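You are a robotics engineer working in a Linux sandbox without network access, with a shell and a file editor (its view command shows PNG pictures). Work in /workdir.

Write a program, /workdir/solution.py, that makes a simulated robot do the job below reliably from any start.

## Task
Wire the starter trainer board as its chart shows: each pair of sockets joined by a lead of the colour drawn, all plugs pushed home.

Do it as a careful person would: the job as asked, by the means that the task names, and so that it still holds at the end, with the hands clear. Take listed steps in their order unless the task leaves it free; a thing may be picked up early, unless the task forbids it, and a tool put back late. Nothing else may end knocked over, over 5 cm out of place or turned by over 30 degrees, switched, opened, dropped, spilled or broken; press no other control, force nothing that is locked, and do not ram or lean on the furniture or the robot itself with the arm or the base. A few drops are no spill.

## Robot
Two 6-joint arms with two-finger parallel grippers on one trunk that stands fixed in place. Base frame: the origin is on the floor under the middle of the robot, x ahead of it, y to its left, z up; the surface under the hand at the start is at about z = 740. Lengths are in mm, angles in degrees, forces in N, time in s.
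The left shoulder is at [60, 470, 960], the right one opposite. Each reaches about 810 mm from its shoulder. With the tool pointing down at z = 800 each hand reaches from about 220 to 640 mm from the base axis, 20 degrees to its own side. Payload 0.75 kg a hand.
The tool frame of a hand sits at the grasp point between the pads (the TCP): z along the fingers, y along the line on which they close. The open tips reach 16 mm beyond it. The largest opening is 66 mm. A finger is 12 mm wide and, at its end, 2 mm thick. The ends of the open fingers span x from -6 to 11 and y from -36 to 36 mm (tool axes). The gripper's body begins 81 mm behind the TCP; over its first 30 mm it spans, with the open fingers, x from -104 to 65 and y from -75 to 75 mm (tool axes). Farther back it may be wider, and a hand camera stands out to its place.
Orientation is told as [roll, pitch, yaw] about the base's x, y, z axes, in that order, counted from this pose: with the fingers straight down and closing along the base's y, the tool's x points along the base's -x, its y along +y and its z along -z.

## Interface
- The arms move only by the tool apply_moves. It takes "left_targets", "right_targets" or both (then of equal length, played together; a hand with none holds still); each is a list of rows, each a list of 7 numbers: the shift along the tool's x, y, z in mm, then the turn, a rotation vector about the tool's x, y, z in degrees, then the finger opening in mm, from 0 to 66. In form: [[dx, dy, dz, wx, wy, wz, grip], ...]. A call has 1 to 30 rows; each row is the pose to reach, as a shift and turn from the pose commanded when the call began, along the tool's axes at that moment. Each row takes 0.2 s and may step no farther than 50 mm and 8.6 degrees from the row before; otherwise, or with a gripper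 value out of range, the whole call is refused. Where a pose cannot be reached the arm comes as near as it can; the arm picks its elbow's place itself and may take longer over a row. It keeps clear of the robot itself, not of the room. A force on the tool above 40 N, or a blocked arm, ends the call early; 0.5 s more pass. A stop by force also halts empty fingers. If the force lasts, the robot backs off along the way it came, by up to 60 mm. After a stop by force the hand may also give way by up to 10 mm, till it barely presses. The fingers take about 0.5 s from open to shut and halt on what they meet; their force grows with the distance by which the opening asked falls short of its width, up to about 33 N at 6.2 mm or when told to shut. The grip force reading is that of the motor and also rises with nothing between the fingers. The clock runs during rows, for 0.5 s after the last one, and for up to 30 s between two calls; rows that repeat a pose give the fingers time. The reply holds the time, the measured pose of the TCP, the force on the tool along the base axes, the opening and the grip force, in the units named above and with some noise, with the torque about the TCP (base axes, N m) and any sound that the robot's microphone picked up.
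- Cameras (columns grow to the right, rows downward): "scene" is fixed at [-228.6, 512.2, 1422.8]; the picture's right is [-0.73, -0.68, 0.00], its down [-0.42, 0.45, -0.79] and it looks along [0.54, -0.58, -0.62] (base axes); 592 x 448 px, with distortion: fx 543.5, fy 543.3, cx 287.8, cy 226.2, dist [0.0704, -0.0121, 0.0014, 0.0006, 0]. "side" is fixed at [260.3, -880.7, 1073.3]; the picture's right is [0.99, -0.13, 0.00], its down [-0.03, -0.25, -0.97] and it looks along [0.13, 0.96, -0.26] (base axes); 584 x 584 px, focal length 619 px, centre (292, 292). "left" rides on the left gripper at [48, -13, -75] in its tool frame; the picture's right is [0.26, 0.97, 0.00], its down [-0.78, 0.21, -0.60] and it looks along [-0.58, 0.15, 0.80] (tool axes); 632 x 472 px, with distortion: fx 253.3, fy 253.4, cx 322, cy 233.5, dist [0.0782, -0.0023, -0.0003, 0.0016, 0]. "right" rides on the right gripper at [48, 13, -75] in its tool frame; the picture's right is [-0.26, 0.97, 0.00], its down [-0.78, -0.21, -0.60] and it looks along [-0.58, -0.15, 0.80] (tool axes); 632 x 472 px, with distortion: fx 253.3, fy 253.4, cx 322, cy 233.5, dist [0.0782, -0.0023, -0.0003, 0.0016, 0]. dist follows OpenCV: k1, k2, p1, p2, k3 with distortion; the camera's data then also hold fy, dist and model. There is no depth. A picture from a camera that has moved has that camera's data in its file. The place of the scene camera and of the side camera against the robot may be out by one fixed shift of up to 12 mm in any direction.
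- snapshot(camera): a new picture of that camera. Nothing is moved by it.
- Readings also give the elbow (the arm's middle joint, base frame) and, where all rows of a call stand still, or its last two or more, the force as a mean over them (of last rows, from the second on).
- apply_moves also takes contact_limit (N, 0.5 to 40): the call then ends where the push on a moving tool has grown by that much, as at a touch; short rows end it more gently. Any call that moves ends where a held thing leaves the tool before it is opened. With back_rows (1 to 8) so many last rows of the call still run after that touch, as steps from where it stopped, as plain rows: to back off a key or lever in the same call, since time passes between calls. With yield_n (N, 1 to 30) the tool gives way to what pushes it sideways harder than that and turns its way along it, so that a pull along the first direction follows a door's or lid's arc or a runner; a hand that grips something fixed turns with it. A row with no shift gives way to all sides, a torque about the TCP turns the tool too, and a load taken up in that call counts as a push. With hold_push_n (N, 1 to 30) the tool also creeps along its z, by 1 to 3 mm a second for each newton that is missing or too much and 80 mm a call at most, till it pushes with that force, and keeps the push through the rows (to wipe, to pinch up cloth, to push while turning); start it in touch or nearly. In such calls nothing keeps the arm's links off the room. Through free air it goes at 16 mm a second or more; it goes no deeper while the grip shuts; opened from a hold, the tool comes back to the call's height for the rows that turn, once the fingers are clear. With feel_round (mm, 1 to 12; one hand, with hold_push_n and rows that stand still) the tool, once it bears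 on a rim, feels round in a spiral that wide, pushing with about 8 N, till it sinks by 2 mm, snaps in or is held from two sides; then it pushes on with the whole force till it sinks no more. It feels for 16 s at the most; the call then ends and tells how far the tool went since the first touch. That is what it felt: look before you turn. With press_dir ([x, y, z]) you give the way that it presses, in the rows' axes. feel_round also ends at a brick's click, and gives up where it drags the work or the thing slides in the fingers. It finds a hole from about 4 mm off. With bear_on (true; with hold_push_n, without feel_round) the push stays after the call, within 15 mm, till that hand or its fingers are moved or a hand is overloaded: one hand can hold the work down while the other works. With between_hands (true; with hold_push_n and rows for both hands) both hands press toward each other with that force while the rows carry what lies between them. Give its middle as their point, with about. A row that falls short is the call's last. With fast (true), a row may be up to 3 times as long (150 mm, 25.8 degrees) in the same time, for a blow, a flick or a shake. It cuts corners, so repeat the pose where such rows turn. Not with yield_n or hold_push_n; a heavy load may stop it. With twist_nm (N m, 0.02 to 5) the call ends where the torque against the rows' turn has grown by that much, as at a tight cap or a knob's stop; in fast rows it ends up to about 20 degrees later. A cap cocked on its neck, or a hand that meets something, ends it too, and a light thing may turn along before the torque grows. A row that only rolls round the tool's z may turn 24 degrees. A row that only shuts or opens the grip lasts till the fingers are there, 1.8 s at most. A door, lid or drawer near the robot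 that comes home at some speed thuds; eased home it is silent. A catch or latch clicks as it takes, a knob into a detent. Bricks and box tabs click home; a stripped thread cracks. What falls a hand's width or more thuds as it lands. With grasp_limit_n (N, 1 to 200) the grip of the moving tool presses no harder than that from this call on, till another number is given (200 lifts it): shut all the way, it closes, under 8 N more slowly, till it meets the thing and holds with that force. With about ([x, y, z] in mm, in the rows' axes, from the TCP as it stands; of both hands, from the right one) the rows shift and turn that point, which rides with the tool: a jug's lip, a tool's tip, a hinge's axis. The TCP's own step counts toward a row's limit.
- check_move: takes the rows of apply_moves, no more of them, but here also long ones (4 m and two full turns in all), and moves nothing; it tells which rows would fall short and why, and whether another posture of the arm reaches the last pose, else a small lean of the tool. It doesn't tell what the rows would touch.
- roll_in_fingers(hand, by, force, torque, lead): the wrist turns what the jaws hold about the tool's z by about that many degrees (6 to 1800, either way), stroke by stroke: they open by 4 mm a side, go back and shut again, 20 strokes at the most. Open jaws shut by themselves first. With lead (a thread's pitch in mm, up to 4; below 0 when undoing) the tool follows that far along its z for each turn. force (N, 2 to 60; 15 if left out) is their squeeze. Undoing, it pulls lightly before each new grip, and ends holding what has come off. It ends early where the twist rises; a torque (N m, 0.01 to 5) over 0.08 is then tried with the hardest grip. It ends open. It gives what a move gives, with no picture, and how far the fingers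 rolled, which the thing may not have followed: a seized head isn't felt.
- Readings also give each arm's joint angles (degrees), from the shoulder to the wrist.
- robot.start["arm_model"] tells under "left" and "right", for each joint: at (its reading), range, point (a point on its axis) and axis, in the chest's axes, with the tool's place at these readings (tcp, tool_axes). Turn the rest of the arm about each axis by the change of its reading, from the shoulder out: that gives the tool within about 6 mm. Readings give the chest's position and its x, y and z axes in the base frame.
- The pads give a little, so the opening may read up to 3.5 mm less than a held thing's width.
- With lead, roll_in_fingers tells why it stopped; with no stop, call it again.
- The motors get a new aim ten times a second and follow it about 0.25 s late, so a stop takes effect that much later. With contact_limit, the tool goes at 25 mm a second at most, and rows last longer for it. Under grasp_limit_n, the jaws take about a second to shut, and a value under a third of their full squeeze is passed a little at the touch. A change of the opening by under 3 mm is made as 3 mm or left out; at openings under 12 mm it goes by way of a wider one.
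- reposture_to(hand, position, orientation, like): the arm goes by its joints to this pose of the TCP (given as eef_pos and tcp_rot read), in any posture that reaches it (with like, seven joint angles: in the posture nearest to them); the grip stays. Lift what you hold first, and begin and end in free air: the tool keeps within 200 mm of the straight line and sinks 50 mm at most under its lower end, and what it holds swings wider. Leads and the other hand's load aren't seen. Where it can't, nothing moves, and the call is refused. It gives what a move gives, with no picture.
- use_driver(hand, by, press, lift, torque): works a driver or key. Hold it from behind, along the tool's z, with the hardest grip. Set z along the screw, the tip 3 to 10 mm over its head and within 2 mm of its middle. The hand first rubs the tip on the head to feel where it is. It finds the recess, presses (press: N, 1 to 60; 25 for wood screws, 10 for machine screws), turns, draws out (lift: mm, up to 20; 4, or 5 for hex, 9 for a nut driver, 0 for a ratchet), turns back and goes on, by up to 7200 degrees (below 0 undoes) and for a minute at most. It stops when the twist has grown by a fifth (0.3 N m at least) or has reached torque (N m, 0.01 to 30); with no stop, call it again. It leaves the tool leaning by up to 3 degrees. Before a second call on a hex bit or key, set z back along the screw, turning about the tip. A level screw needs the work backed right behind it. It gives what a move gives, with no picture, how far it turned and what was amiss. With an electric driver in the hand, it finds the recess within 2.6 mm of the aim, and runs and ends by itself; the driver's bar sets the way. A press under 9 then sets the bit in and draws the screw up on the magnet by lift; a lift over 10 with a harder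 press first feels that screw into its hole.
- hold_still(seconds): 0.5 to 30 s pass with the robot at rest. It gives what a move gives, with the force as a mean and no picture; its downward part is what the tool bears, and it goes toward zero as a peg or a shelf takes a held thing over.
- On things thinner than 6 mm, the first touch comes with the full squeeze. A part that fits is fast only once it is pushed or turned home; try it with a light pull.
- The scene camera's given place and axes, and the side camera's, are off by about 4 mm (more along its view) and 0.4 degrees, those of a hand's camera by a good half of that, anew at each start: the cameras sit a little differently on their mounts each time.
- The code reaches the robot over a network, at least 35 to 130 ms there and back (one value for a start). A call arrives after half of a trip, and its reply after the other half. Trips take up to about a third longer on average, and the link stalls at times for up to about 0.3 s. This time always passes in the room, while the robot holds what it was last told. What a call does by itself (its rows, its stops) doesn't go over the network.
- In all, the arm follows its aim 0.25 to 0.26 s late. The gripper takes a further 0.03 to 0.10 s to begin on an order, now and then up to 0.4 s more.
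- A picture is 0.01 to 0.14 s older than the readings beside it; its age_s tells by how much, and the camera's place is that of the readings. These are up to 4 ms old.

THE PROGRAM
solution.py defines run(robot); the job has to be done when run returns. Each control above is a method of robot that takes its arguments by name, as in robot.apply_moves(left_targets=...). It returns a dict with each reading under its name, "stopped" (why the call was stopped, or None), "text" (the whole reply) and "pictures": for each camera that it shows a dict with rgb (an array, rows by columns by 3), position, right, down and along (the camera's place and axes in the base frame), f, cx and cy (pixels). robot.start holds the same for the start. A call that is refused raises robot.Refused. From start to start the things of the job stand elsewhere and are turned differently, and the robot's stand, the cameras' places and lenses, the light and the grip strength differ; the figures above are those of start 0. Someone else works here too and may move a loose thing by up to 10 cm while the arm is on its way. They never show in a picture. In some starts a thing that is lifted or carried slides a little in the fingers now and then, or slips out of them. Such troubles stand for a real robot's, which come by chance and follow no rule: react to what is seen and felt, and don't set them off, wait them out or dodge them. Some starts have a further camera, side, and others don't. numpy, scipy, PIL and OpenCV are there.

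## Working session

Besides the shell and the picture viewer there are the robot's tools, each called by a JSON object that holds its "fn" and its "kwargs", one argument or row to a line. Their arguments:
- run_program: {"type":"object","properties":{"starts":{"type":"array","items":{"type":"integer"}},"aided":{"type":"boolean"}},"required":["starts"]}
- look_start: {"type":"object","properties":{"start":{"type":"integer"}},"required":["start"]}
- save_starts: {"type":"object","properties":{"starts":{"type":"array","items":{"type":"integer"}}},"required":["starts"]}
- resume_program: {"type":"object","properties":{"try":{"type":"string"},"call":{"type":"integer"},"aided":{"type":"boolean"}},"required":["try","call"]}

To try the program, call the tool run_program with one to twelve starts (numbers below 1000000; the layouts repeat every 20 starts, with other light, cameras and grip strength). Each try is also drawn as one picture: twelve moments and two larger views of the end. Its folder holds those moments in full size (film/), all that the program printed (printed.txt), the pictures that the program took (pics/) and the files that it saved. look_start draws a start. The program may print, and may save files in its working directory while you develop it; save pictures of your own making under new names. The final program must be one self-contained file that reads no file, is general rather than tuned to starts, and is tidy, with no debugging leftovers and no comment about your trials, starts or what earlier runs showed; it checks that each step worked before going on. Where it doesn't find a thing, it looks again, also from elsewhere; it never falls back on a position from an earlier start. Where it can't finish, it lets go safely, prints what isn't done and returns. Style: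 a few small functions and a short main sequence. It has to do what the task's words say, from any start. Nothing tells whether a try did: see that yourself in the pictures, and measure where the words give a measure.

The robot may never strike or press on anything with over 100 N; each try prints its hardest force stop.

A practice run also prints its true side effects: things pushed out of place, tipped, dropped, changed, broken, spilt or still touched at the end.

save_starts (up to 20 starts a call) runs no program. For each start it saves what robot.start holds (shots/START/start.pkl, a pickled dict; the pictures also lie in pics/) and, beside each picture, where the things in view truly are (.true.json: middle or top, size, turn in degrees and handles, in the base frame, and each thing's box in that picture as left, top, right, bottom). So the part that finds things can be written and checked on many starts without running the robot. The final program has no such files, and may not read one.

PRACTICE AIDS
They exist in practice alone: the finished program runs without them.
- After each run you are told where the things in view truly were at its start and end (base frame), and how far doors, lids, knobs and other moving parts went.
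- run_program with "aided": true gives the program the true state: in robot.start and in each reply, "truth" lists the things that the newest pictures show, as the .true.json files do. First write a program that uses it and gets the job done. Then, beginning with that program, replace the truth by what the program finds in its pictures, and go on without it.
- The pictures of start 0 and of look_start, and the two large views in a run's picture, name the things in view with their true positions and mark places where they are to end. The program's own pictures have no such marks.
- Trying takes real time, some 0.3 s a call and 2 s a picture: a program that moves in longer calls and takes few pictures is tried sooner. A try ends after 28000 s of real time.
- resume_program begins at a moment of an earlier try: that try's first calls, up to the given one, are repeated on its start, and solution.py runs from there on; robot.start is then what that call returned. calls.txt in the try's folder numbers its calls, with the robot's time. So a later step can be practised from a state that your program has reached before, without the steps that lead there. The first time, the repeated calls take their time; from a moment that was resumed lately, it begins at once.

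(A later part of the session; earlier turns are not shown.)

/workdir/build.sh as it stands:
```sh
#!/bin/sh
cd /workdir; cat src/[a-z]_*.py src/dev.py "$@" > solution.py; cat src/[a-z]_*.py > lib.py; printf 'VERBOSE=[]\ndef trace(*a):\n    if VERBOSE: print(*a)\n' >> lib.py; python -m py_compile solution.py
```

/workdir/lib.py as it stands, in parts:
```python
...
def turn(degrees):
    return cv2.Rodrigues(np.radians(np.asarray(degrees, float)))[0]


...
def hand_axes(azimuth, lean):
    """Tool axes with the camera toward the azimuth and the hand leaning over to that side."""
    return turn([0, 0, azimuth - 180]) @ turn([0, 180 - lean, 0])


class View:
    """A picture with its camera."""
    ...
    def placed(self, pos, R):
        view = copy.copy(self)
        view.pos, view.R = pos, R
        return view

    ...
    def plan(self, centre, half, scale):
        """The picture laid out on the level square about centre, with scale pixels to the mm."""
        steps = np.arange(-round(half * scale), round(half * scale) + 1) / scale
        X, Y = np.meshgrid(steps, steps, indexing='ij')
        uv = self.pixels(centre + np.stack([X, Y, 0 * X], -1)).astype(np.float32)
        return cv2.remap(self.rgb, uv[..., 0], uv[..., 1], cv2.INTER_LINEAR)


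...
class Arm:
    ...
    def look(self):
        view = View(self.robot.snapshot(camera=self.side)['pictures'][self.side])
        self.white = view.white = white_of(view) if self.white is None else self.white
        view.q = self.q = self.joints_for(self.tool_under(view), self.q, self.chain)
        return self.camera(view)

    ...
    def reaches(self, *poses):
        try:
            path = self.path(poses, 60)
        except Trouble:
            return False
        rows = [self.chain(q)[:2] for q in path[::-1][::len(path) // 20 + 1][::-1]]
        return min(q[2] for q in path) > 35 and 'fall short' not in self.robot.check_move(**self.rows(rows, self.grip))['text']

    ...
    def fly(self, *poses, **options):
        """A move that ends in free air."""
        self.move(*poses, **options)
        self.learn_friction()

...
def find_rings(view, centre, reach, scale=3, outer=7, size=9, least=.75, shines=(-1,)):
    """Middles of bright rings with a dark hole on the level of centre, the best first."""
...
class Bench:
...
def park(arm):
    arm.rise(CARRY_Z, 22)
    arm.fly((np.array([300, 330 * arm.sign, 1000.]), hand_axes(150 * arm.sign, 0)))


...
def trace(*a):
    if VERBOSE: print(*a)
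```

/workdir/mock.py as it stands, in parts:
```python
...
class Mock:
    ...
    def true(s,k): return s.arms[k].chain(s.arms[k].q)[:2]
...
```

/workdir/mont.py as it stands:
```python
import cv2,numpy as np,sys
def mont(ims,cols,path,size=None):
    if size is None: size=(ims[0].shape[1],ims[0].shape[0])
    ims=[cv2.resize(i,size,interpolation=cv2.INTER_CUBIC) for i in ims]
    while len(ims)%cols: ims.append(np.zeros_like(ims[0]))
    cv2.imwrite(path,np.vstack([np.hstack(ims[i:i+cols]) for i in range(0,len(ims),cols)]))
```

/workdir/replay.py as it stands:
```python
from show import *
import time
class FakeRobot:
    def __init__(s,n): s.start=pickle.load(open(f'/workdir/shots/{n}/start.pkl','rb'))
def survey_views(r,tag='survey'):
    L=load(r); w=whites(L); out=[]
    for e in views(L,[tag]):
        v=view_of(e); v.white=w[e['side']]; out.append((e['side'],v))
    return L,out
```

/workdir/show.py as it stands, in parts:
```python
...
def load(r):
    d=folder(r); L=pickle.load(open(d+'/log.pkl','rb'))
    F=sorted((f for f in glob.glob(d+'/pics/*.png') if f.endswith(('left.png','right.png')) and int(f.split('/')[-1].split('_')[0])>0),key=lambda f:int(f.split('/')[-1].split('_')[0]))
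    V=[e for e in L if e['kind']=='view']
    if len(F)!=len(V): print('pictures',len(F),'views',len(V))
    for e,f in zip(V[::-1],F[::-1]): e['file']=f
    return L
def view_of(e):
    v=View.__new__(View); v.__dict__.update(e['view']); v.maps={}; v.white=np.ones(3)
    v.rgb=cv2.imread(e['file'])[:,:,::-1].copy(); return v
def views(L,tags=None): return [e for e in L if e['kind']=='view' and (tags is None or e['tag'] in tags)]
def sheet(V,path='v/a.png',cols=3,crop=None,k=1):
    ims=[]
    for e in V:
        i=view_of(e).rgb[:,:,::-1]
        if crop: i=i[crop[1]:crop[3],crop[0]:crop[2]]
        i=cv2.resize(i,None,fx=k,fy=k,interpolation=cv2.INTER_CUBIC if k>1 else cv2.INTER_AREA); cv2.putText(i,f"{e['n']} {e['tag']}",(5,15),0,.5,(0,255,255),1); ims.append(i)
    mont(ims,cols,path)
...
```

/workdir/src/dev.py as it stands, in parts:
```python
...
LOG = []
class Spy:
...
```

View /workdir/v/a.png

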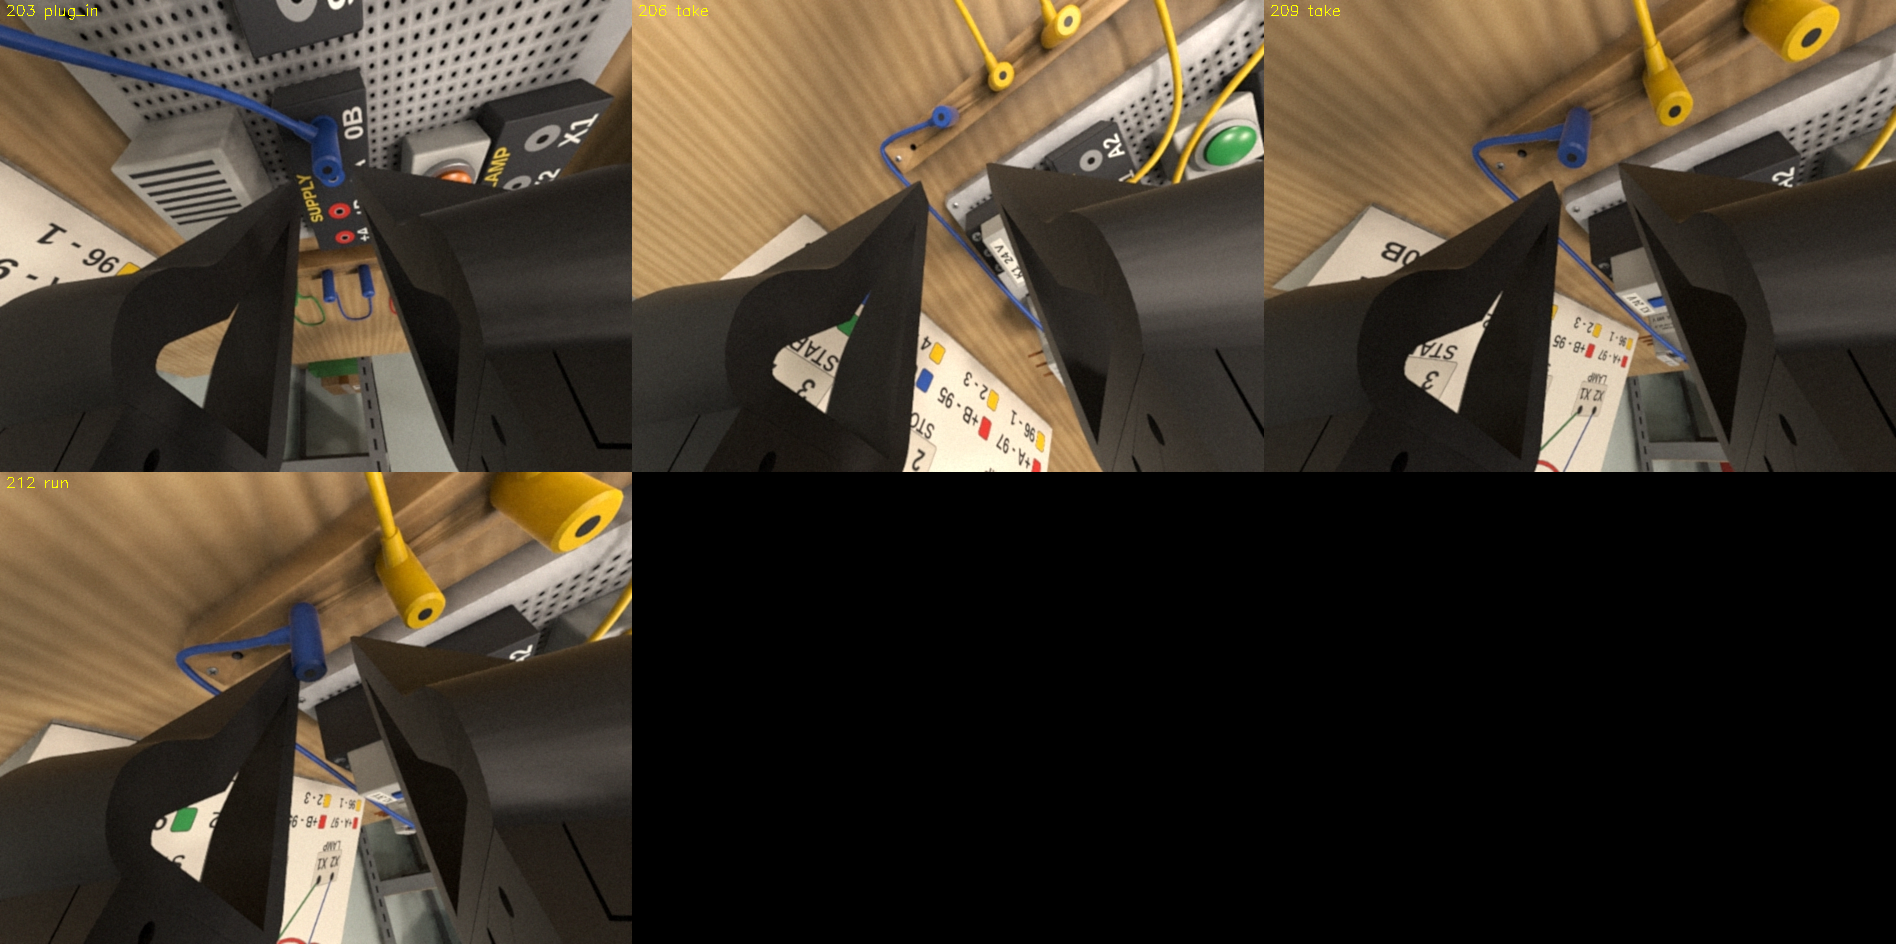

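```bash
cd /workdir; python - <<'E'
from show import *
L=load('15_14'); V=views(L,['survey'])
ims=[view_of(V[0]).rgb[:,:,::-1],view_of(V[9]).rgb[:,:,::-1]]
for c in ('scene','left','right'):
    ims.append(cv2.resize(cv2.imread(glob.glob(f'shots/14/pics/*_{c}.png')[0]),(632,472)))
for s in (3,):
    ims.append(cv2.resize(cv2.imread(glob.glob(f'shots/{s}/pics/*_scene.png')[0]),(632,472)))
mont(ims,3,'v/a.png')
for s in range(20):
    f=glob.glob(f'shots/{s}/pics/*_scene.true.json')[0]; j=json.load(open(f))
    T=j if isinstance(j,list) else j.get('things',j)
    print(s,[ {k:v for k,v in t.items() if k!='box'} for t in T if 'chart' in str(t.get('name'))])
E
```

```text
0 []
1 []
2 []
3 []
4 []
5 []
6 []
7 []
8 []
9 []
10 []
11 []
12 []
13 []
14 []
15 []
16 []
17 []
18 []
19 []
```

View /workdir/v/a.png

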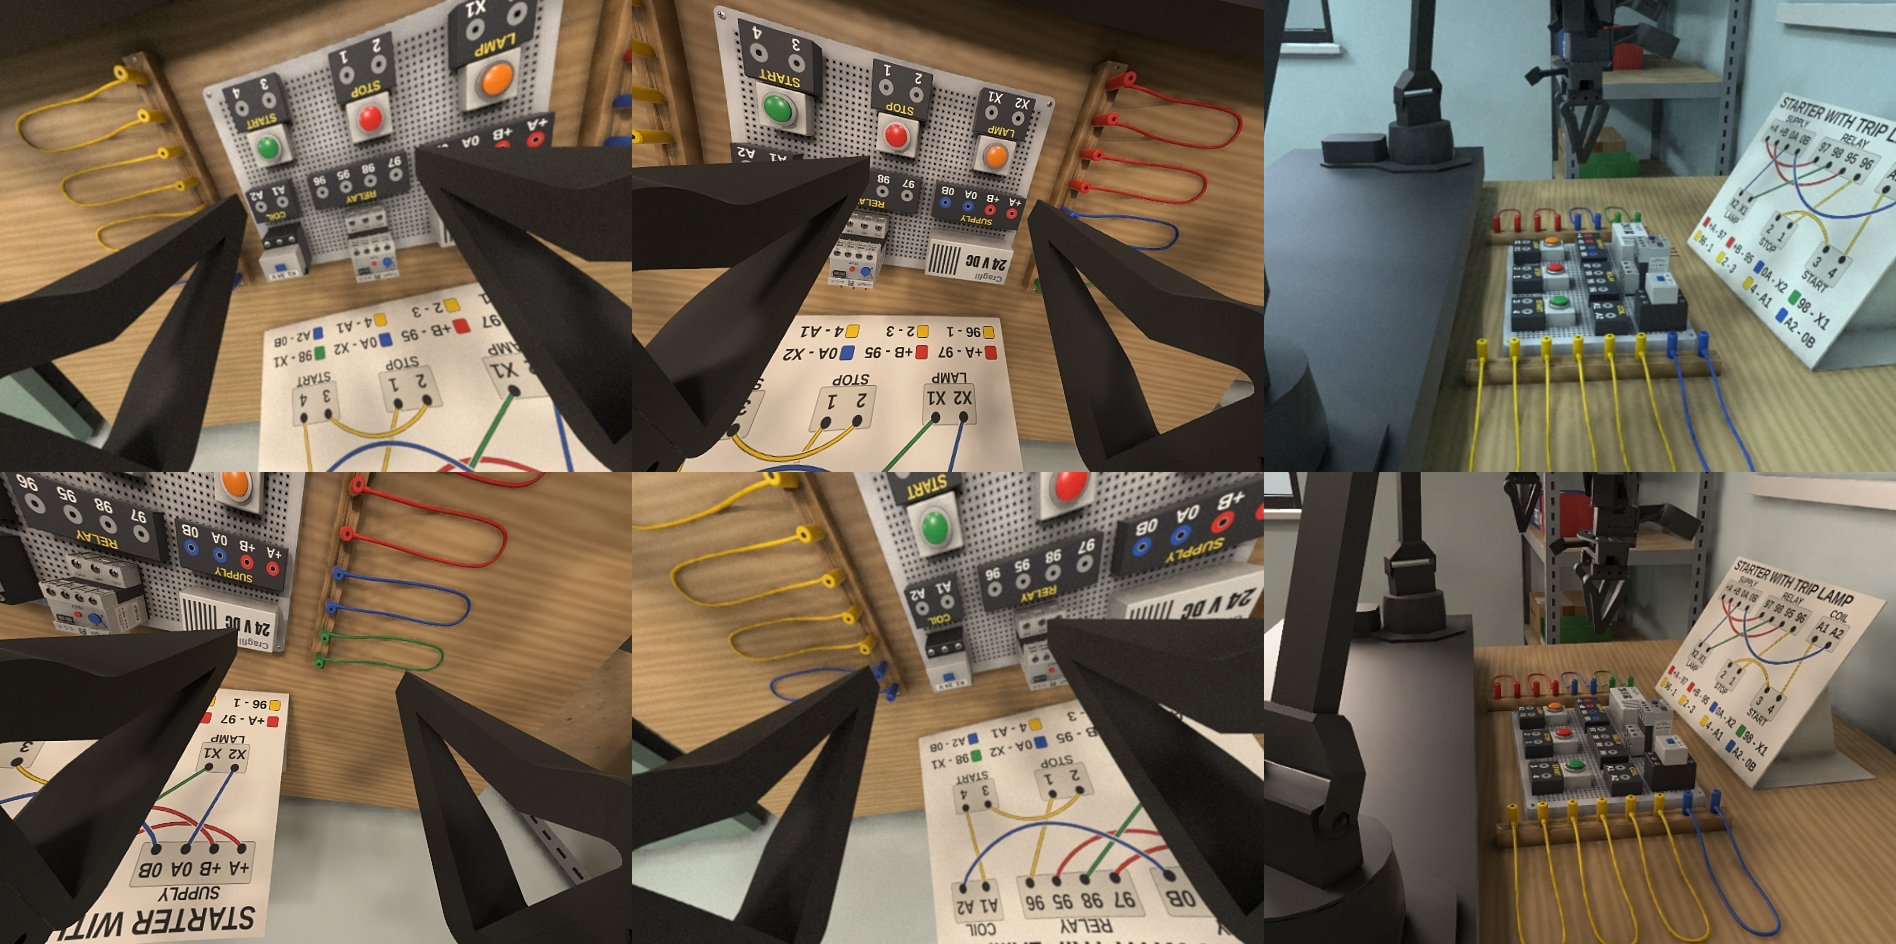

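```bash
cd /workdir; cat > src/x4.py <<'E'

def run(robot):
    global SPY
    SPY = Spy(robot)
    bench = Bench(SPY)
    left, right = bench.arms
    park(left)
    for arm in (right, left):
        for p, az, lean in (([440, 0, 950], 180, 58), ([400, 30, 980], 170, 48)):
            pose = (np.array(p) * [1., arm.sign, 1], hand_axes(az * arm.sign, lean))
            ok = arm.reaches(pose)
            trace('chart', arm.side, p, ok)
            if ok:
                arm.fly(pose)
                arm.look()
        if arm is right:
            park(arm)
    pickle.dump(LOG, open('log.pkl', 'wb'))
E
./build.sh src/x4.py; python mock.py 12_3; cat /tmp/mock/trace.txt
```

```text
ended 23.19999999999996
[1 1s] !! apply_moves ['']
[2 4s] !! apply_moves ['']
[3 4s] chart right [440, 0, 950] True
[4 6s] !! apply_moves ['']
[6 6s] chart right [400, 30, 980] True
[7 11s] !! apply_moves ['']
[9 13s] !! apply_moves ['']
[10 16s] !! apply_moves ['']
[11 16s] chart left [440, 0, 950] True
[12 20s] !! apply_moves ['']
[14 20s] chart left [400, 30, 980] True
[15 23s] !! apply_moves ['']
```

{"fn": "run_program", "kwargs": {
  "starts": [0,1,2,3,4,5,6,7,8,9,10,11]
}}

```text
start 0: the program ran to its end; ended at 18 s after 16 calls; force stops 0; side effects: none; picture: runs/016_start0/film.png
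truly, at the start (base frame, mm): red patch lead middle [237.0, 323.0, 750.0]; red banana plug middle [219.0, 220.0, 769.0], turned 180.0 degrees; red banana plug middle [255.0, 220.0, 769.0], turned 180.0 degrees; red patch lead middle [309.0, 323.0, 750.0]; red banana plug middle [291.0, 220.0, 769.0], turned 180.0 degrees; red banana plug middle [327.0, 220.0, 769.0], turned 180.0 degrees; blue patch lead middle [381.0, 323.0, 750.0]; blue banana plug middle [363.0, 220.0, 769.0], turned 180.0 degrees; blue banana plug middle [399.0, 220.0, 769.0], turned 180.0 degrees; green patch lead middle [453.0, 323.0, 750.0]; green banana plug middle [435.0, 220.0, 769.0], turned 180.0 degrees; green banana plug middle [471.0, 220.0, 769.0], turned 180.0 degrees; yellow patch lead middle [237.0, -323.0, 750.0]; yellow banana plug middle [219.0, -220.0, 769.0], turned 0.0 degrees; yellow banana plug middle [255.0, -220.0, 769.0], turned 0.0 degrees; yellow patch lead middle [309.0, -323.0, 750.0]
truly, at the end (base frame, mm): red patch lead middle [237.0, 323.0, 750.0]; red banana plug middle [219.0, 220.0, 769.0], turned 180.0 degrees; red banana plug middle [255.0, 220.0, 769.0], turned 180.0 degrees; red patch lead middle [309.0, 323.0, 750.0]; red banana plug middle [291.0, 220.0, 769.0], turned 180.0 degrees; red banana plug middle [327.0, 220.0, 769.0], turned 180.0 degrees; blue patch lead middle [381.0, 323.0, 750.0]; blue banana plug middle [363.0, 220.0, 769.0], turned 180.0 degrees; blue banana plug middle [399.0, 220.0, 769.0], turned 180.0 degrees; green patch lead middle [453.0, 323.0, 750.0]; green banana plug middle [435.0, 220.0, 769.0], turned 180.0 degrees; green banana plug middle [471.0, 220.0, 769.0], turned 180.0 degrees; yellow patch lead middle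 [237.0, -323.0, 750.0]; yellow banana plug middle [219.0, -220.0, 769.0], turned 0.0 degrees; yellow banana plug middle [255.0, -220.0, 769.0], turned 0.0 degrees; yellow patch lead middle [309.0, -323.0, 750.0]

start 1: the program ran to its end; ended at 19 s after 16 calls; force stops 0; side effects: none; picture: runs/016_start1/film.png
truly, at the start (base frame, mm): red patch lead middle [237.0, 323.0, 750.0]; red banana plug middle [219.0, 220.0, 769.0], turned 180.0 degrees; red banana plug middle [255.0, 220.0, 769.0], turned 180.0 degrees; red patch lead middle [309.0, 323.0, 750.0]; red banana plug middle [291.0, 220.0, 769.0], turned 180.0 degrees; red banana plug middle [327.0, 220.0, 769.0], turned 180.0 degrees; blue patch lead middle [381.0, 323.0, 750.0]; blue banana plug middle [363.0, 220.0, 769.0], turned 180.0 degrees; blue banana plug middle [399.0, 220.0, 769.0], turned 180.0 degrees; green patch lead middle [453.0, 323.0, 750.0]; green banana plug middle [435.0, 220.0, 769.0], turned 180.0 degrees; green banana plug middle [471.0, 220.0, 769.0], turned 180.0 degrees; yellow patch lead middle [237.0, -323.0, 750.0]; yellow banana plug middle [219.0, -220.0, 769.0], turned 0.0 degrees; yellow banana plug middle [255.0, -220.0, 769.0], turned 0.0 degrees; yellow patch lead middle [309.0, -323.0, 750.0]
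truly, at the end (base frame, mm): red patch lead middle [237.0, 323.0, 750.0]; red banana plug middle [219.0, 220.0, 769.0], turned 180.0 degrees; red banana plug middle [255.0, 220.0, 769.0], turned 180.0 degrees; red patch lead middle [309.0, 323.0, 750.0]; red banana plug middle [291.0, 220.0, 769.0], turned 180.0 degrees; red banana plug middle [327.0, 220.0, 769.0], turned 180.0 degrees; blue patch lead middle [381.0, 323.0, 750.0]; blue banana plug middle [363.0, 220.0, 769.0], turned 180.0 degrees; blue banana plug middle [399.0, 220.0, 769.0], turned 180.0 degrees; green patch lead middle [453.0, 323.0, 750.0]; green banana plug middle [435.0, 220.0, 769.0], turned 180.0 degrees; green banana plug middle [471.0, 220.0, 769.0], turned 180.0 degrees; yellow patch lead middle [237.0, -323.0, 750.0]; yellow banana plug middle [219.0, -220.0, 769.0], turned 0.0 degrees; yellow banana plug middle [255.0, -220.0, 769.0], turned 0.0 degrees; yellow patch lead middle [309.0, -323.0, 750.0]

start 2: the program ran to its end; ended at 20 s after 16 calls; force stops 0; side effects: none; picture: runs/016_start2/film.png
truly, at the start (base frame, mm): red patch lead middle [237.0, 323.0, 750.0]; red banana plug middle [219.0, 220.0, 769.0], turned 180.0 degrees; red banana plug middle [255.0, 220.0, 769.0], turned 180.0 degrees; red patch lead middle [309.0, 323.0, 750.0]; red banana plug middle [291.0, 220.0, 769.0], turned 180.0 degrees; red banana plug middle [327.0, 220.0, 769.0], turned 180.0 degrees; blue patch lead middle [381.0, 323.0, 750.0]; blue banana plug middle [363.0, 220.0, 769.0], turned 180.0 degrees; blue banana plug middle [399.0, 220.0, 769.0], turned 180.0 degrees; green patch lead middle [453.0, 323.0, 750.0]; green banana plug middle [435.0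, 220.0, 769.0], turned 180.0 degrees; green banana plug middle [471.0, 220.0, 769.0], turned 180.0 degrees; yellow patch lead middle [237.0, -323.0, 750.0]; yellow banana plug middle [219.0, -220.0, 769.0], turned 0.0 degrees; yellow banana plug middle [255.0, -220.0, 769.0], turned 0.0 degrees; yellow patch lead middle [309.0, -323.0, 750.0]
truly, at the end (base frame, mm): red patch lead middle [237.0, 323.0, 750.0]; red banana plug middle [219.0, 220.0, 769.0], turned 180.0 degrees; red banana plug middle [255.0, 220.0, 769.0], turned 180.0 degrees; red patch lead middle [309.0, 323.0, 750.0]; red banana plug middle [291.0, 220.0, 769.0], turned 180.0 degrees; red banana plug middle [327.0, 220.0, 769.0], turned 180.0 degrees; blue patch lead middle [381.0, 323.0, 750.0]; blue banana plug middle [363.0, 220.0, 769.0], turned 180.0 degrees; blue banana plug middle [399.0, 220.0, 769.0], turned 180.0 degrees; green patch lead middle [453.0, 323.0, 750.0]; green banana plug middle [435.0, 220.0, 769.0], turned 180.0 degrees; green banana plug middle [471.0, 220.0, 769.0], turned 180.0 degrees; yellow patch lead middle [237.0, -323.0, 750.0]; yellow banana plug middle [219.0, -220.0, 769.0], turned 0.0 degrees; yellow banana plug middle [255.0, -220.0, 769.0], turned 0.0 degrees; yellow patch lead middle [309.0, -323.0, 750.0]

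start 3: the program ran to its end; ended at 20 s after 16 calls; force stops 0; side effects: none; picture: runs/016_start3/film.png
truly, at the start (base frame, mm): red patch lead middle [237.0, 323.0, 750.0]; red banana plug middle [219.0, 220.0, 769.0], turned -180.0 degrees; red banana plug middle [255.0, 220.0, 769.0], turned 180.0 degrees; red patch lead middle [309.0, 323.0, 750.0]; red banana plug middle [291.0, 220.0, 769.0], turned -180.0 degrees; red banana plug middle [327.0, 220.0, 769.0], turned 180.0 degrees; blue patch lead middle [381.0, 323.0, 750.0]; blue banana plug middle [363.0, 220.0, 769.0], turned -180.0 degrees; blue banana plug middle [399.0, 220.0, 769.0], turned 180.0 degrees; green patch lead middle [453.0, 323.0, 750.0]; green banana plug middle [435.0, 220.0, 769.0], turned -180.0 degrees; green banana plug middle [471.0, 220.0, 769.0], turned 180.0 degrees; yellow patch lead middle [237.0, -323.0, 750.0]; yellow banana plug middle [219.0, -220.0, 769.0], turned 0.0 degrees; yellow banana plug middle [255.0, -220.0, 769.0], turned 0.0 degrees; yellow patch lead middle [309.0, -323.0, 750.0]
truly, at the end (base frame, mm): red patch lead middle [237.0, 323.0, 750.0]; red banana plug middle [219.0, 220.0, 769.0], turned -180.0 degrees; red banana plug middle [255.0, 220.0, 769.0], turned 180.0 degrees; red patch lead middle [309.0, 323.0, 750.0]; red banana plug middle [291.0, 220.0, 769.0], turned -180.0 degrees; red banana plug middle [327.0, 220.0, 769.0], turned 180.0 degrees; blue patch lead middle [381.0, 323.0, 750.0]; blue banana plug middle [363.0, 220.0, 769.0], turned -180.0 degrees; blue banana plug middle [399.0, 220.0, 769.0], turned 180.0 degrees; green patch lead middle [453.0, 323.0, 750.0]; green banana plug middle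 [435.0, 220.0, 769.0], turned -180.0 degrees; green banana plug middle [471.0, 220.0, 769.0], turned 180.0 degrees; yellow patch lead middle [237.0, -323.0, 750.0]; yellow banana plug middle [219.0, -220.0, 769.0], turned 0.0 degrees; yellow banana plug middle [255.0, -220.0, 769.0], turned 0.0 degrees; yellow patch lead middle [309.0, -323.0, 750.0]

start 4: the program ran to its end; ended at 19 s after 16 calls; force stops 0; side effects: none; picture: runs/016_start4/film.png
truly, at the start (base frame, mm): red patch lead middle [237.0, 323.0, 750.0]; red banana plug middle [219.0, 220.0, 769.0], turned -180.0 degrees; red banana plug middle [255.0, 220.0, 769.0], turned 180.0 degrees; red patch lead middle [309.0, 323.0, 750.0]; red banana plug middle [291.0, 220.0, 769.0], turned -180.0 degrees; red banana plug middle [327.0, 220.0, 769.0], turned 180.0 degrees; blue patch lead middle [381.0, 323.0, 750.0]; blue banana plug middle [363.0, 220.0, 769.0], turned -180.0 degrees; blue banana plug middle [399.0, 220.0, 769.0], turned 180.0 degrees; green patch lead middle [453.0, 323.0, 750.0]; green banana plug middle [435.0, 220.0, 769.0], turned -180.0 degrees; green banana plug middle [471.0, 220.0, 769.0], turned 180.0 degrees; yellow patch lead middle [237.0, -323.0, 750.0]; yellow banana plug middle [219.0, -220.0, 769.0], turned 0.0 degrees; yellow banana plug middle [255.0, -220.0, 769.0], turned 0.0 degrees; yellow patch lead middle [309.0, -323.0, 750.0]
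truly, at the end (base frame, mm): red patch lead middle [237.0, 323.0, 750.0]; red banana plug middle [219.0, 220.0, 769.0], turned -180.0 degrees; red banana plug middle [255.0, 220.0, 769.0], turned 180.0 degrees; red patch lead middle [309.0, 323.0, 750.0]; red banana plug middle [291.0, 220.0, 769.0], turned -180.0 degrees; red banana plug middle [327.0, 220.0, 769.0], turned 180.0 degrees; blue patch lead middle [381.0, 323.0, 750.0]; blue banana plug middle [363.0, 220.0, 769.0], turned -180.0 degrees; blue banana plug middle [399.0, 220.0, 769.0], turned 180.0 degrees; green patch lead middle [453.0, 323.0, 750.0]; green banana plug middle [435.0, 220.0, 769.0], turned -180.0 degrees; green banana plug middle [471.0, 220.0, 769.0], turned 180.0 degrees; yellow patch lead middle [237.0, -323.0, 750.0]; yellow banana plug middle [219.0, -220.0, 769.0], turned 0.0 degrees; yellow banana plug middle [255.0, -220.0, 769.0], turned 0.0 degrees; yellow patch lead middle [309.0, -323.0, 750.0]

start 5: the program ran to its end; ended at 19 s after 16 calls; force stops 0; side effects: none; picture: runs/016_start5/film.png
truly, at the start (base frame, mm): red patch lead middle [237.0, 323.0, 750.0]; red banana plug middle [219.0, 220.0, 769.0], turned 180.0 degrees; red banana plug middle [255.0, 220.0, 769.0], turned 180.0 degrees; red patch lead middle [309.0, 323.0, 750.0]; red banana plug middle [291.0, 220.0, 769.0], turned 180.0 degrees; red banana plug middle [327.0, 220.0, 769.0], turned 180.0 degrees; blue patch lead middle [381.0, 323.0, 750.0]; blue banana plug middle [363.0, 220.0, 769.0], turned 180.0 degrees; blue banana plug middle [399.0, 220.0, 769.0], turned 180.0 degrees; green patch lead middle [453.0, 323.0, 750.0]; green banana plug middle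 [435.0, 220.0, 769.0], turned 180.0 degrees; green banana plug middle [471.0, 220.0, 769.0], turned 180.0 degrees; yellow patch lead middle [237.0, -323.0, 750.0]; yellow banana plug middle [219.0, -220.0, 769.0], turned 0.0 degrees; yellow banana plug middle [255.0, -220.0, 769.0], turned 0.0 degrees; yellow patch lead middle [309.0, -323.0, 750.0]
truly, at the end (base frame, mm): red patch lead middle [237.0, 323.0, 750.0]; red banana plug middle [219.0, 220.0, 769.0], turned 180.0 degrees; red banana plug middle [255.0, 220.0, 769.0], turned 180.0 degrees; red patch lead middle [309.0, 323.0, 750.0]; red banana plug middle [291.0, 220.0, 769.0], turned 180.0 degrees; red banana plug middle [327.0, 220.0, 769.0], turned 180.0 degrees; blue patch lead middle [381.0, 323.0, 750.0]; blue banana plug middle [363.0, 220.0, 769.0], turned 180.0 degrees; blue banana plug middle [399.0, 220.0, 769.0], turned 180.0 degrees; green patch lead middle [453.0, 323.0, 750.0]; green banana plug middle [435.0, 220.0, 769.0], turned 180.0 degrees; green banana plug middle [471.0, 220.0, 769.0], turned 180.0 degrees; yellow patch lead middle [237.0, -323.0, 750.0]; yellow banana plug middle [219.0, -220.0, 769.0], turned 0.0 degrees; yellow banana plug middle [255.0, -220.0, 769.0], turned 0.0 degrees; yellow patch lead middle [309.0, -323.0, 750.0]

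start 6: the program ran to its end; ended at 18 s after 16 calls; force stops 0; side effects: none; picture: runs/016_start6/film.png
truly, at the start (base frame, mm): red patch lead middle [237.0, 323.0, 750.0]; red banana plug middle [219.0, 220.0, 769.0], turned 180.0 degrees; red banana plug middle [255.0, 220.0, 769.0], turned 180.0 degrees; red patch lead middle [309.0, 323.0, 750.0]; red banana plug middle [291.0, 220.0, 769.0], turned 180.0 degrees; red banana plug middle [327.0, 220.0, 769.0], turned 180.0 degrees; blue patch lead middle [381.0, 323.0, 750.0]; blue banana plug middle [363.0, 220.0, 769.0], turned 180.0 degrees; blue banana plug middle [399.0, 220.0, 769.0], turned 180.0 degrees; green patch lead middle [453.0, 323.0, 750.0]; green banana plug middle [435.0, 220.0, 769.0], turned 180.0 degrees; green banana plug middle [471.0, 220.0, 769.0], turned 180.0 degrees; yellow patch lead middle [237.0, -323.0, 750.0]; yellow banana plug middle [219.0, -220.0, 769.0], turned 0.0 degrees; yellow banana plug middle [255.0, -220.0, 769.0], turned 0.0 degrees; yellow patch lead middle [309.0, -323.0, 750.0]
truly, at the end (base frame, mm): red patch lead middle [237.0, 323.0, 750.0]; red banana plug middle [219.0, 220.0, 769.0], turned 180.0 degrees; red banana plug middle [255.0, 220.0, 769.0], turned 180.0 degrees; red patch lead middle [309.0, 323.0, 750.0]; red banana plug middle [291.0, 220.0, 769.0], turned 180.0 degrees; red banana plug middle [327.0, 220.0, 769.0], turned 180.0 degrees; blue patch lead middle [381.0, 323.0, 750.0]; blue banana plug middle [363.0, 220.0, 769.0], turned 180.0 degrees; blue banana plug middle [399.0, 220.0, 769.0], turned 180.0 degrees; green patch lead middle [453.0, 323.0, 750.0]; green banana plug middle [435.0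, 220.0, 769.0], turned 180.0 degrees; green banana plug middle [471.0, 220.0, 769.0], turned 180.0 degrees; yellow patch lead middle [237.0, -323.0, 750.0]; yellow banana plug middle [219.0, -220.0, 769.0], turned 0.0 degrees; yellow banana plug middle [255.0, -220.0, 769.0], turned 0.0 degrees; yellow patch lead middle [309.0, -323.0, 750.0]

start 7: the program ran to its end; ended at 19 s after 16 calls; force stops 0; side effects: none; picture: runs/016_start7/film.png
truly, at the start (base frame, mm): red patch lead middle [237.0, 323.0, 750.0]; red banana plug middle [219.0, 220.0, 769.0], turned -180.0 degrees; red banana plug middle [255.0, 220.0, 769.0], turned 180.0 degrees; red patch lead middle [309.0, 323.0, 750.0]; red banana plug middle [291.0, 220.0, 769.0], turned -180.0 degrees; red banana plug middle [327.0, 220.0, 769.0], turned 180.0 degrees; blue patch lead middle [381.0, 323.0, 750.0]; blue banana plug middle [363.0, 220.0, 769.0], turned -180.0 degrees; blue banana plug middle [399.0, 220.0, 769.0], turned 180.0 degrees; green patch lead middle [453.0, 323.0, 750.0]; green banana plug middle [435.0, 220.0, 769.0], turned -180.0 degrees; green banana plug middle [471.0, 220.0, 769.0], turned 180.0 degrees; yellow patch lead middle [237.0, -323.0, 750.0]; yellow banana plug middle [219.0, -220.0, 769.0], turned 0.0 degrees; yellow banana plug middle [255.0, -220.0, 769.0], turned 0.0 degrees; yellow patch lead middle [309.0, -323.0, 750.0]
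truly, at the end (base frame, mm): red patch lead middle [237.0, 323.0, 750.0]; red banana plug middle [219.0, 220.0, 769.0], turned -180.0 degrees; red banana plug middle [255.0, 220.0, 769.0], turned 180.0 degrees; red patch lead middle [309.0, 323.0, 750.0]; red banana plug middle [291.0, 220.0, 769.0], turned -180.0 degrees; red banana plug middle [327.0, 220.0, 769.0], turned 180.0 degrees; blue patch lead middle [381.0, 323.0, 750.0]; blue banana plug middle [363.0, 220.0, 769.0], turned -180.0 degrees; blue banana plug middle [399.0, 220.0, 769.0], turned 180.0 degrees; green patch lead middle [453.0, 323.0, 750.0]; green banana plug middle [435.0, 220.0, 769.0], turned -180.0 degrees; green banana plug middle [471.0, 220.0, 769.0], turned 180.0 degrees; yellow patch lead middle [237.0, -323.0, 750.0]; yellow banana plug middle [219.0, -220.0, 769.0], turned 0.0 degrees; yellow banana plug middle [255.0, -220.0, 769.0], turned 0.0 degrees; yellow patch lead middle [309.0, -323.0, 750.0]

start 8: the program ran to its end; ended at 19 s after 16 calls; force stops 0; side effects: none; picture: runs/016_start8/film.png
truly, at the start (base frame, mm): red patch lead middle [237.0, 323.0, 750.0]; red banana plug middle [219.0, 220.0, 769.0], turned 180.0 degrees; red banana plug middle [255.0, 220.0, 769.0], turned 180.0 degrees; red patch lead middle [309.0, 323.0, 750.0]; red banana plug middle [291.0, 220.0, 769.0], turned 180.0 degrees; red banana plug middle [327.0, 220.0, 769.0], turned 180.0 degrees; blue patch lead middle [381.0, 323.0, 750.0]; blue banana plug middle [363.0, 220.0, 769.0], turned 180.0 degrees; blue banana plug middle [399.0, 220.0, 769.0], turned 180.0 degrees; green patch lead middle [453.0, 323.0, 750.0]; green banana plug middle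 [435.0, 220.0, 769.0], turned 180.0 degrees; green banana plug middle [471.0, 220.0, 769.0], turned 180.0 degrees; yellow patch lead middle [237.0, -323.0, 750.0]; yellow banana plug middle [219.0, -220.0, 769.0], turned 0.0 degrees; yellow banana plug middle [255.0, -220.0, 769.0], turned 0.0 degrees; yellow patch lead middle [309.0, -323.0, 750.0]
truly, at the end (base frame, mm): red patch lead middle [237.0, 323.0, 750.0]; red banana plug middle [219.0, 220.0, 769.0], turned 180.0 degrees; red banana plug middle [255.0, 220.0, 769.0], turned 180.0 degrees; red patch lead middle [309.0, 323.0, 750.0]; red banana plug middle [291.0, 220.0, 769.0], turned 180.0 degrees; red banana plug middle [327.0, 220.0, 769.0], turned 180.0 degrees; blue patch lead middle [381.0, 323.0, 750.0]; blue banana plug middle [363.0, 220.0, 769.0], turned 180.0 degrees; blue banana plug middle [399.0, 220.0, 769.0], turned 180.0 degrees; green patch lead middle [453.0, 323.0, 750.0]; green banana plug middle [435.0, 220.0, 769.0], turned 180.0 degrees; green banana plug middle [471.0, 220.0, 769.0], turned 180.0 degrees; yellow patch lead middle [237.0, -323.0, 750.0]; yellow banana plug middle [219.0, -220.0, 769.0], turned 0.0 degrees; yellow banana plug middle [255.0, -220.0, 769.0], turned 0.0 degrees; yellow patch lead middle [309.0, -323.0, 750.0]

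start 9: the program ran to its end; ended at 18 s after 16 calls; force stops 0; side effects: none; picture: runs/016_start9/film.png
truly, at the start (base frame, mm): red patch lead middle [237.0, 323.0, 750.0]; red banana plug middle [219.0, 220.0, 769.0], turned 180.0 degrees; red banana plug middle [255.0, 220.0, 769.0], turned 180.0 degrees; red patch lead middle [309.0, 323.0, 750.0]; red banana plug middle [291.0, 220.0, 769.0], turned 180.0 degrees; red banana plug middle [327.0, 220.0, 769.0], turned 180.0 degrees; blue patch lead middle [381.0, 323.0, 750.0]; blue banana plug middle [363.0, 220.0, 769.0], turned 180.0 degrees; blue banana plug middle [399.0, 220.0, 769.0], turned 180.0 degrees; green patch lead middle [453.0, 323.0, 750.0]; green banana plug middle [435.0, 220.0, 769.0], turned 180.0 degrees; green banana plug middle [471.0, 220.0, 769.0], turned 180.0 degrees; yellow patch lead middle [237.0, -323.0, 750.0]; yellow banana plug middle [219.0, -220.0, 769.0], turned 0.0 degrees; yellow banana plug middle [255.0, -220.0, 769.0], turned 0.0 degrees; yellow patch lead middle [309.0, -323.0, 750.0]
truly, at the end (base frame, mm): red patch lead middle [237.0, 323.0, 750.0]; red banana plug middle [219.0, 220.0, 769.0], turned 180.0 degrees; red banana plug middle [255.0, 220.0, 769.0], turned 180.0 degrees; red patch lead middle [309.0, 323.0, 750.0]; red banana plug middle [291.0, 220.0, 769.0], turned 180.0 degrees; red banana plug middle [327.0, 220.0, 769.0], turned 180.0 degrees; blue patch lead middle [381.0, 323.0, 750.0]; blue banana plug middle [363.0, 220.0, 769.0], turned 180.0 degrees; blue banana plug middle [399.0, 220.0, 769.0], turned 180.0 degrees; green patch lead middle [453.0, 323.0, 750.0]; green banana plug middle [435.0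, 220.0, 769.0], turned 180.0 degrees; green banana plug middle [471.0, 220.0, 769.0], turned 180.0 degrees; yellow patch lead middle [237.0, -323.0, 750.0]; yellow banana plug middle [219.0, -220.0, 769.0], turned 0.0 degrees; yellow banana plug middle [255.0, -220.0, 769.0], turned 0.0 degrees; yellow patch lead middle [309.0, -323.0, 750.0]

start 10: the program ran to its end; ended at 18 s after 16 calls; force stops 0; side effects: none; picture: runs/016_start10/film.png
truly, at the start (base frame, mm): red patch lead middle [237.0, 323.0, 750.0]; red banana plug middle [219.0, 220.0, 769.0], turned -180.0 degrees; red banana plug middle [255.0, 220.0, 769.0], turned 180.0 degrees; red patch lead middle [309.0, 323.0, 750.0]; red banana plug middle [291.0, 220.0, 769.0], turned -180.0 degrees; red banana plug middle [327.0, 220.0, 769.0], turned 180.0 degrees; blue patch lead middle [381.0, 323.0, 750.0]; blue banana plug middle [363.0, 220.0, 769.0], turned -180.0 degrees; blue banana plug middle [399.0, 220.0, 769.0], turned 180.0 degrees; green patch lead middle [453.0, 323.0, 750.0]; green banana plug middle [435.0, 220.0, 769.0], turned -180.0 degrees; green banana plug middle [471.0, 220.0, 769.0], turned 180.0 degrees; yellow patch lead middle [237.0, -323.0, 750.0]; yellow banana plug middle [219.0, -220.0, 769.0], turned 0.0 degrees; yellow banana plug middle [255.0, -220.0, 769.0], turned 0.0 degrees; yellow patch lead middle [309.0, -323.0, 750.0]
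truly, at the end (base frame, mm): red patch lead middle [237.0, 323.0, 750.0]; red banana plug middle [219.0, 220.0, 769.0], turned -180.0 degrees; red banana plug middle [255.0, 220.0, 769.0], turned 180.0 degrees; red patch lead middle [309.0, 323.0, 750.0]; red banana plug middle [291.0, 220.0, 769.0], turned -180.0 degrees; red banana plug middle [327.0, 220.0, 769.0], turned 180.0 degrees; blue patch lead middle [381.0, 323.0, 750.0]; blue banana plug middle [363.0, 220.0, 769.0], turned -180.0 degrees; blue banana plug middle [399.0, 220.0, 769.0], turned 180.0 degrees; green patch lead middle [453.0, 323.0, 750.0]; green banana plug middle [435.0, 220.0, 769.0], turned -180.0 degrees; green banana plug middle [471.0, 220.0, 769.0], turned 180.0 degrees; yellow patch lead middle [237.0, -323.0, 750.0]; yellow banana plug middle [219.0, -220.0, 769.0], turned 0.0 degrees; yellow banana plug middle [255.0, -220.0, 769.0], turned 0.0 degrees; yellow patch lead middle [309.0, -323.0, 750.0]

start 11: the program ran to its end; ended at 19 s after 16 calls; force stops 0; side effects: none; picture: runs/016_start11/film.png
truly, at the start (base frame, mm): red patch lead middle [237.0, 323.0, 750.0]; red banana plug middle [219.0, 220.0, 769.0], turned 180.0 degrees; red banana plug middle [255.0, 220.0, 769.0], turned 180.0 degrees; red patch lead middle [309.0, 323.0, 750.0]; red banana plug middle [291.0, 220.0, 769.0], turned 180.0 degrees; red banana plug middle [327.0, 220.0, 769.0], turned 180.0 degrees; blue patch lead middle [381.0, 323.0, 750.0]; blue banana plug middle [363.0, 220.0, 769.0], turned 180.0 degrees; blue banana plug middle [399.0, 220.0, 769.0], turned 180.0 degrees; green patch lead middle [453.0, 323.0, 750.0]; green banana plug middle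 [435.0, 220.0, 769.0], turned 180.0 degrees; green banana plug middle [471.0, 220.0, 769.0], turned 180.0 degrees; yellow patch lead middle [237.0, -323.0, 750.0]; yellow banana plug middle [219.0, -220.0, 769.0], turned 0.0 degrees; yellow banana plug middle [255.0, -220.0, 769.0], turned 0.0 degrees; yellow patch lead middle [309.0, -323.0, 750.0]
truly, at the end (base frame, mm): red patch lead middle [237.0, 323.0, 750.0]; red banana plug middle [219.0, 220.0, 769.0], turned 180.0 degrees; red banana plug middle [255.0, 220.0, 769.0], turned 180.0 degrees; red patch lead middle [309.0, 323.0, 750.0]; red banana plug middle [291.0, 220.0, 769.0], turned 180.0 degrees; red banana plug middle [327.0, 220.0, 769.0], turned 180.0 degrees; blue patch lead middle [381.0, 323.0, 750.0]; blue banana plug middle [363.0, 220.0, 769.0], turned 180.0 degrees; blue banana plug middle [399.0, 220.0, 769.0], turned 180.0 degrees; green patch lead middle [453.0, 323.0, 750.0]; green banana plug middle [435.0, 220.0, 769.0], turned 180.0 degrees; green banana plug middle [471.0, 220.0, 769.0], turned 180.0 degrees; yellow patch lead middle [237.0, -323.0, 750.0]; yellow banana plug middle [219.0, -220.0, 769.0], turned 0.0 degrees; yellow banana plug middle [255.0, -220.0, 769.0], turned 0.0 degrees; yellow patch lead middle [309.0, -323.0, 750.0]
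```

```bash
cd /workdir; cat runs/016_start0/trace.txt; python - <<'E'
from show import *
W=views(load('16_0'))[:2]+views(load('16_5'))[2:]+views(load('16_8'))[::2]
sheet(W,'v/a.png',3)
E
```

```text
[3 3s] chart right [440, 0, 950] True
[6 6s] chart right [400, 30, 980] True
[11 12s] chart left [440, 0, 950] True
[14 16s] chart left [400, 30, 980] True
```

View /workdir/v/a.png

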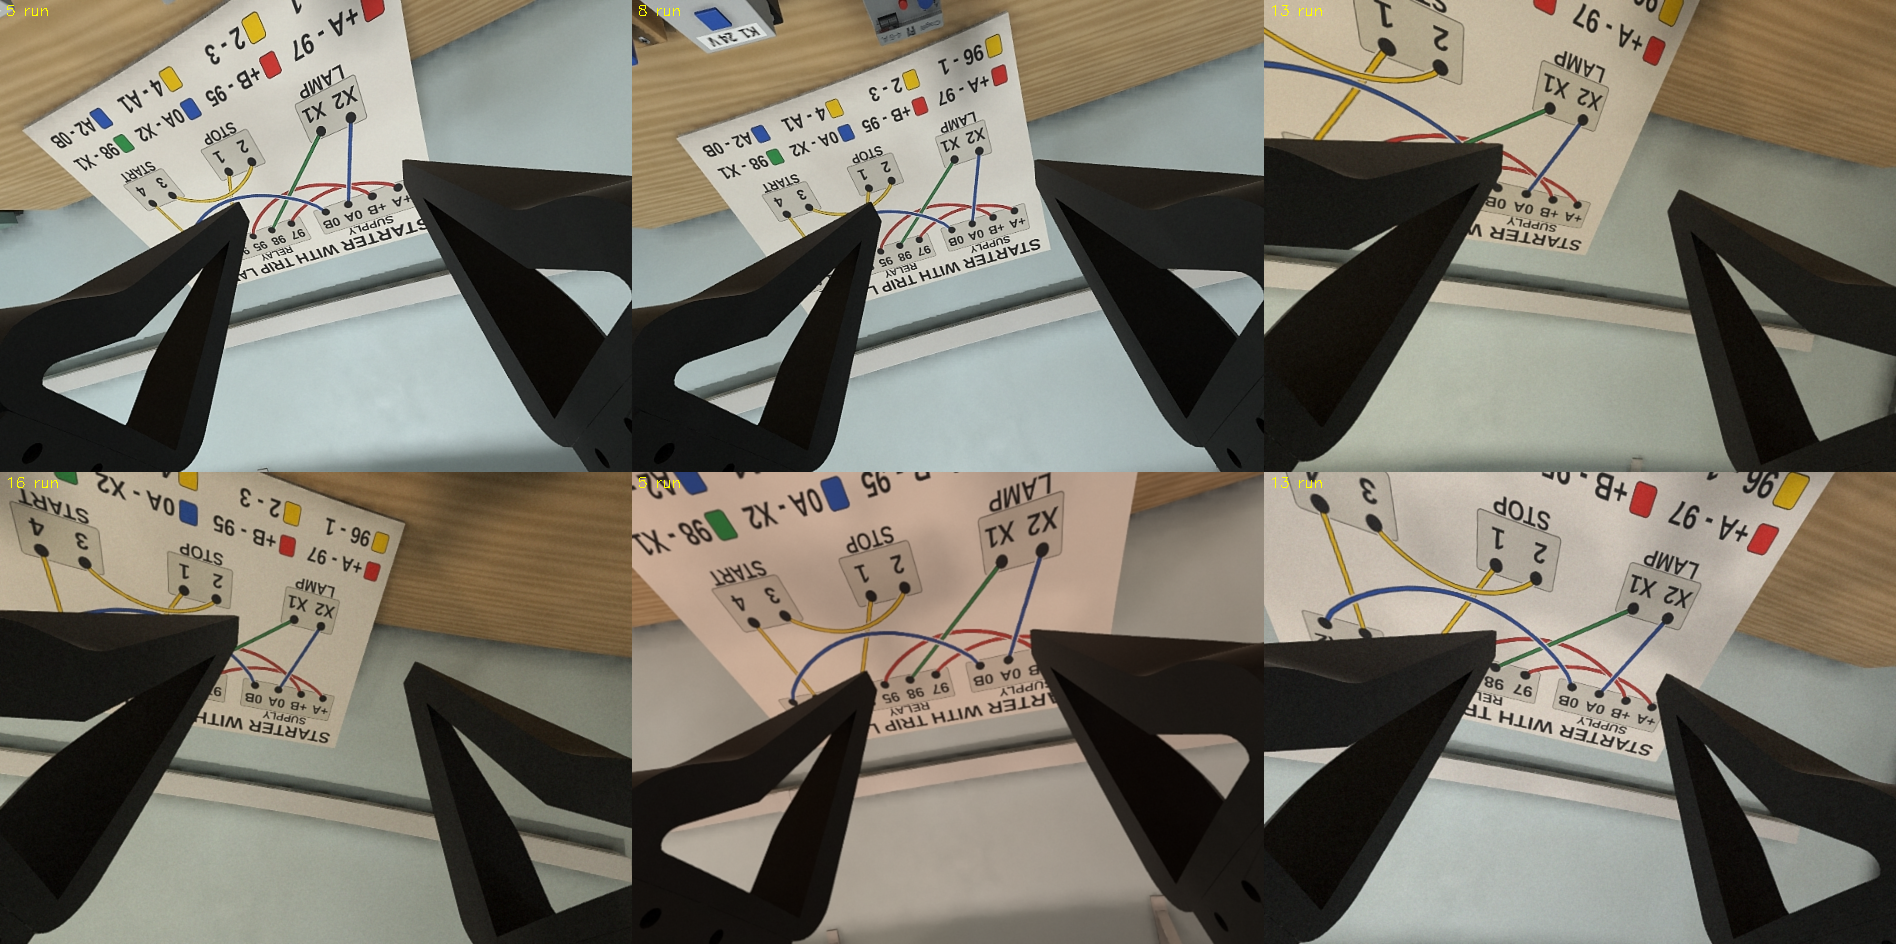

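```bash
cd /workdir; python - <<'E'
from show import *
from replay import FakeRobot
F=turn([0,-60,0]); O=np.array([580,0,850.])
ims=[]
Vs=[view_of(views(load('16_0'))[1]),view_of(views(load('16_8'))[0]),view_of(views(load('16_5'))[3]),View(FakeRobot(3).start['pictures']['scene'])]
for v in Vs:
    v=v.placed((v.pos-O)@F,F.T@v.R)
    d=find_rings(v,np.zeros(3),200,scale=1.5,outer=99,size=5,least=.7)
    im=np.ascontiguousarray(v.plan(np.zeros(3),200,2)[::-1,::-1,::-1])
    for p in d: cv2.circle(im,(int(400-2*p[1]),int(400-2*p[0])),9,(255,0,255),1)
    ims.append(im[100:700]); print(len(d)); 
print(d[np.lexsort((d[:,1],(d[:,0]/30).round()))][:,:2].round(1).tolist())
mont(ims,2,'v/a.png')
E
```

```text
9
1
11
18
[[-151.7, -90.0], [-140.6, 125.5], [-76.6, 83.7], [-79.9, 174.0], [-68.6, -129.9], [-65.4, -47.8], [-45.6, -30.5], [-72.9, -18.6], [-74.7, -5.5], [-48.7, 69.4], [-48.7, 98.7], [-52.4, 172.2], [-35.6, -155.7], [-42.0, -128.5], [-8.7, -87.0], [9.2, 12.5], [38.7, -62.2], [128.3, 179.5]]
```

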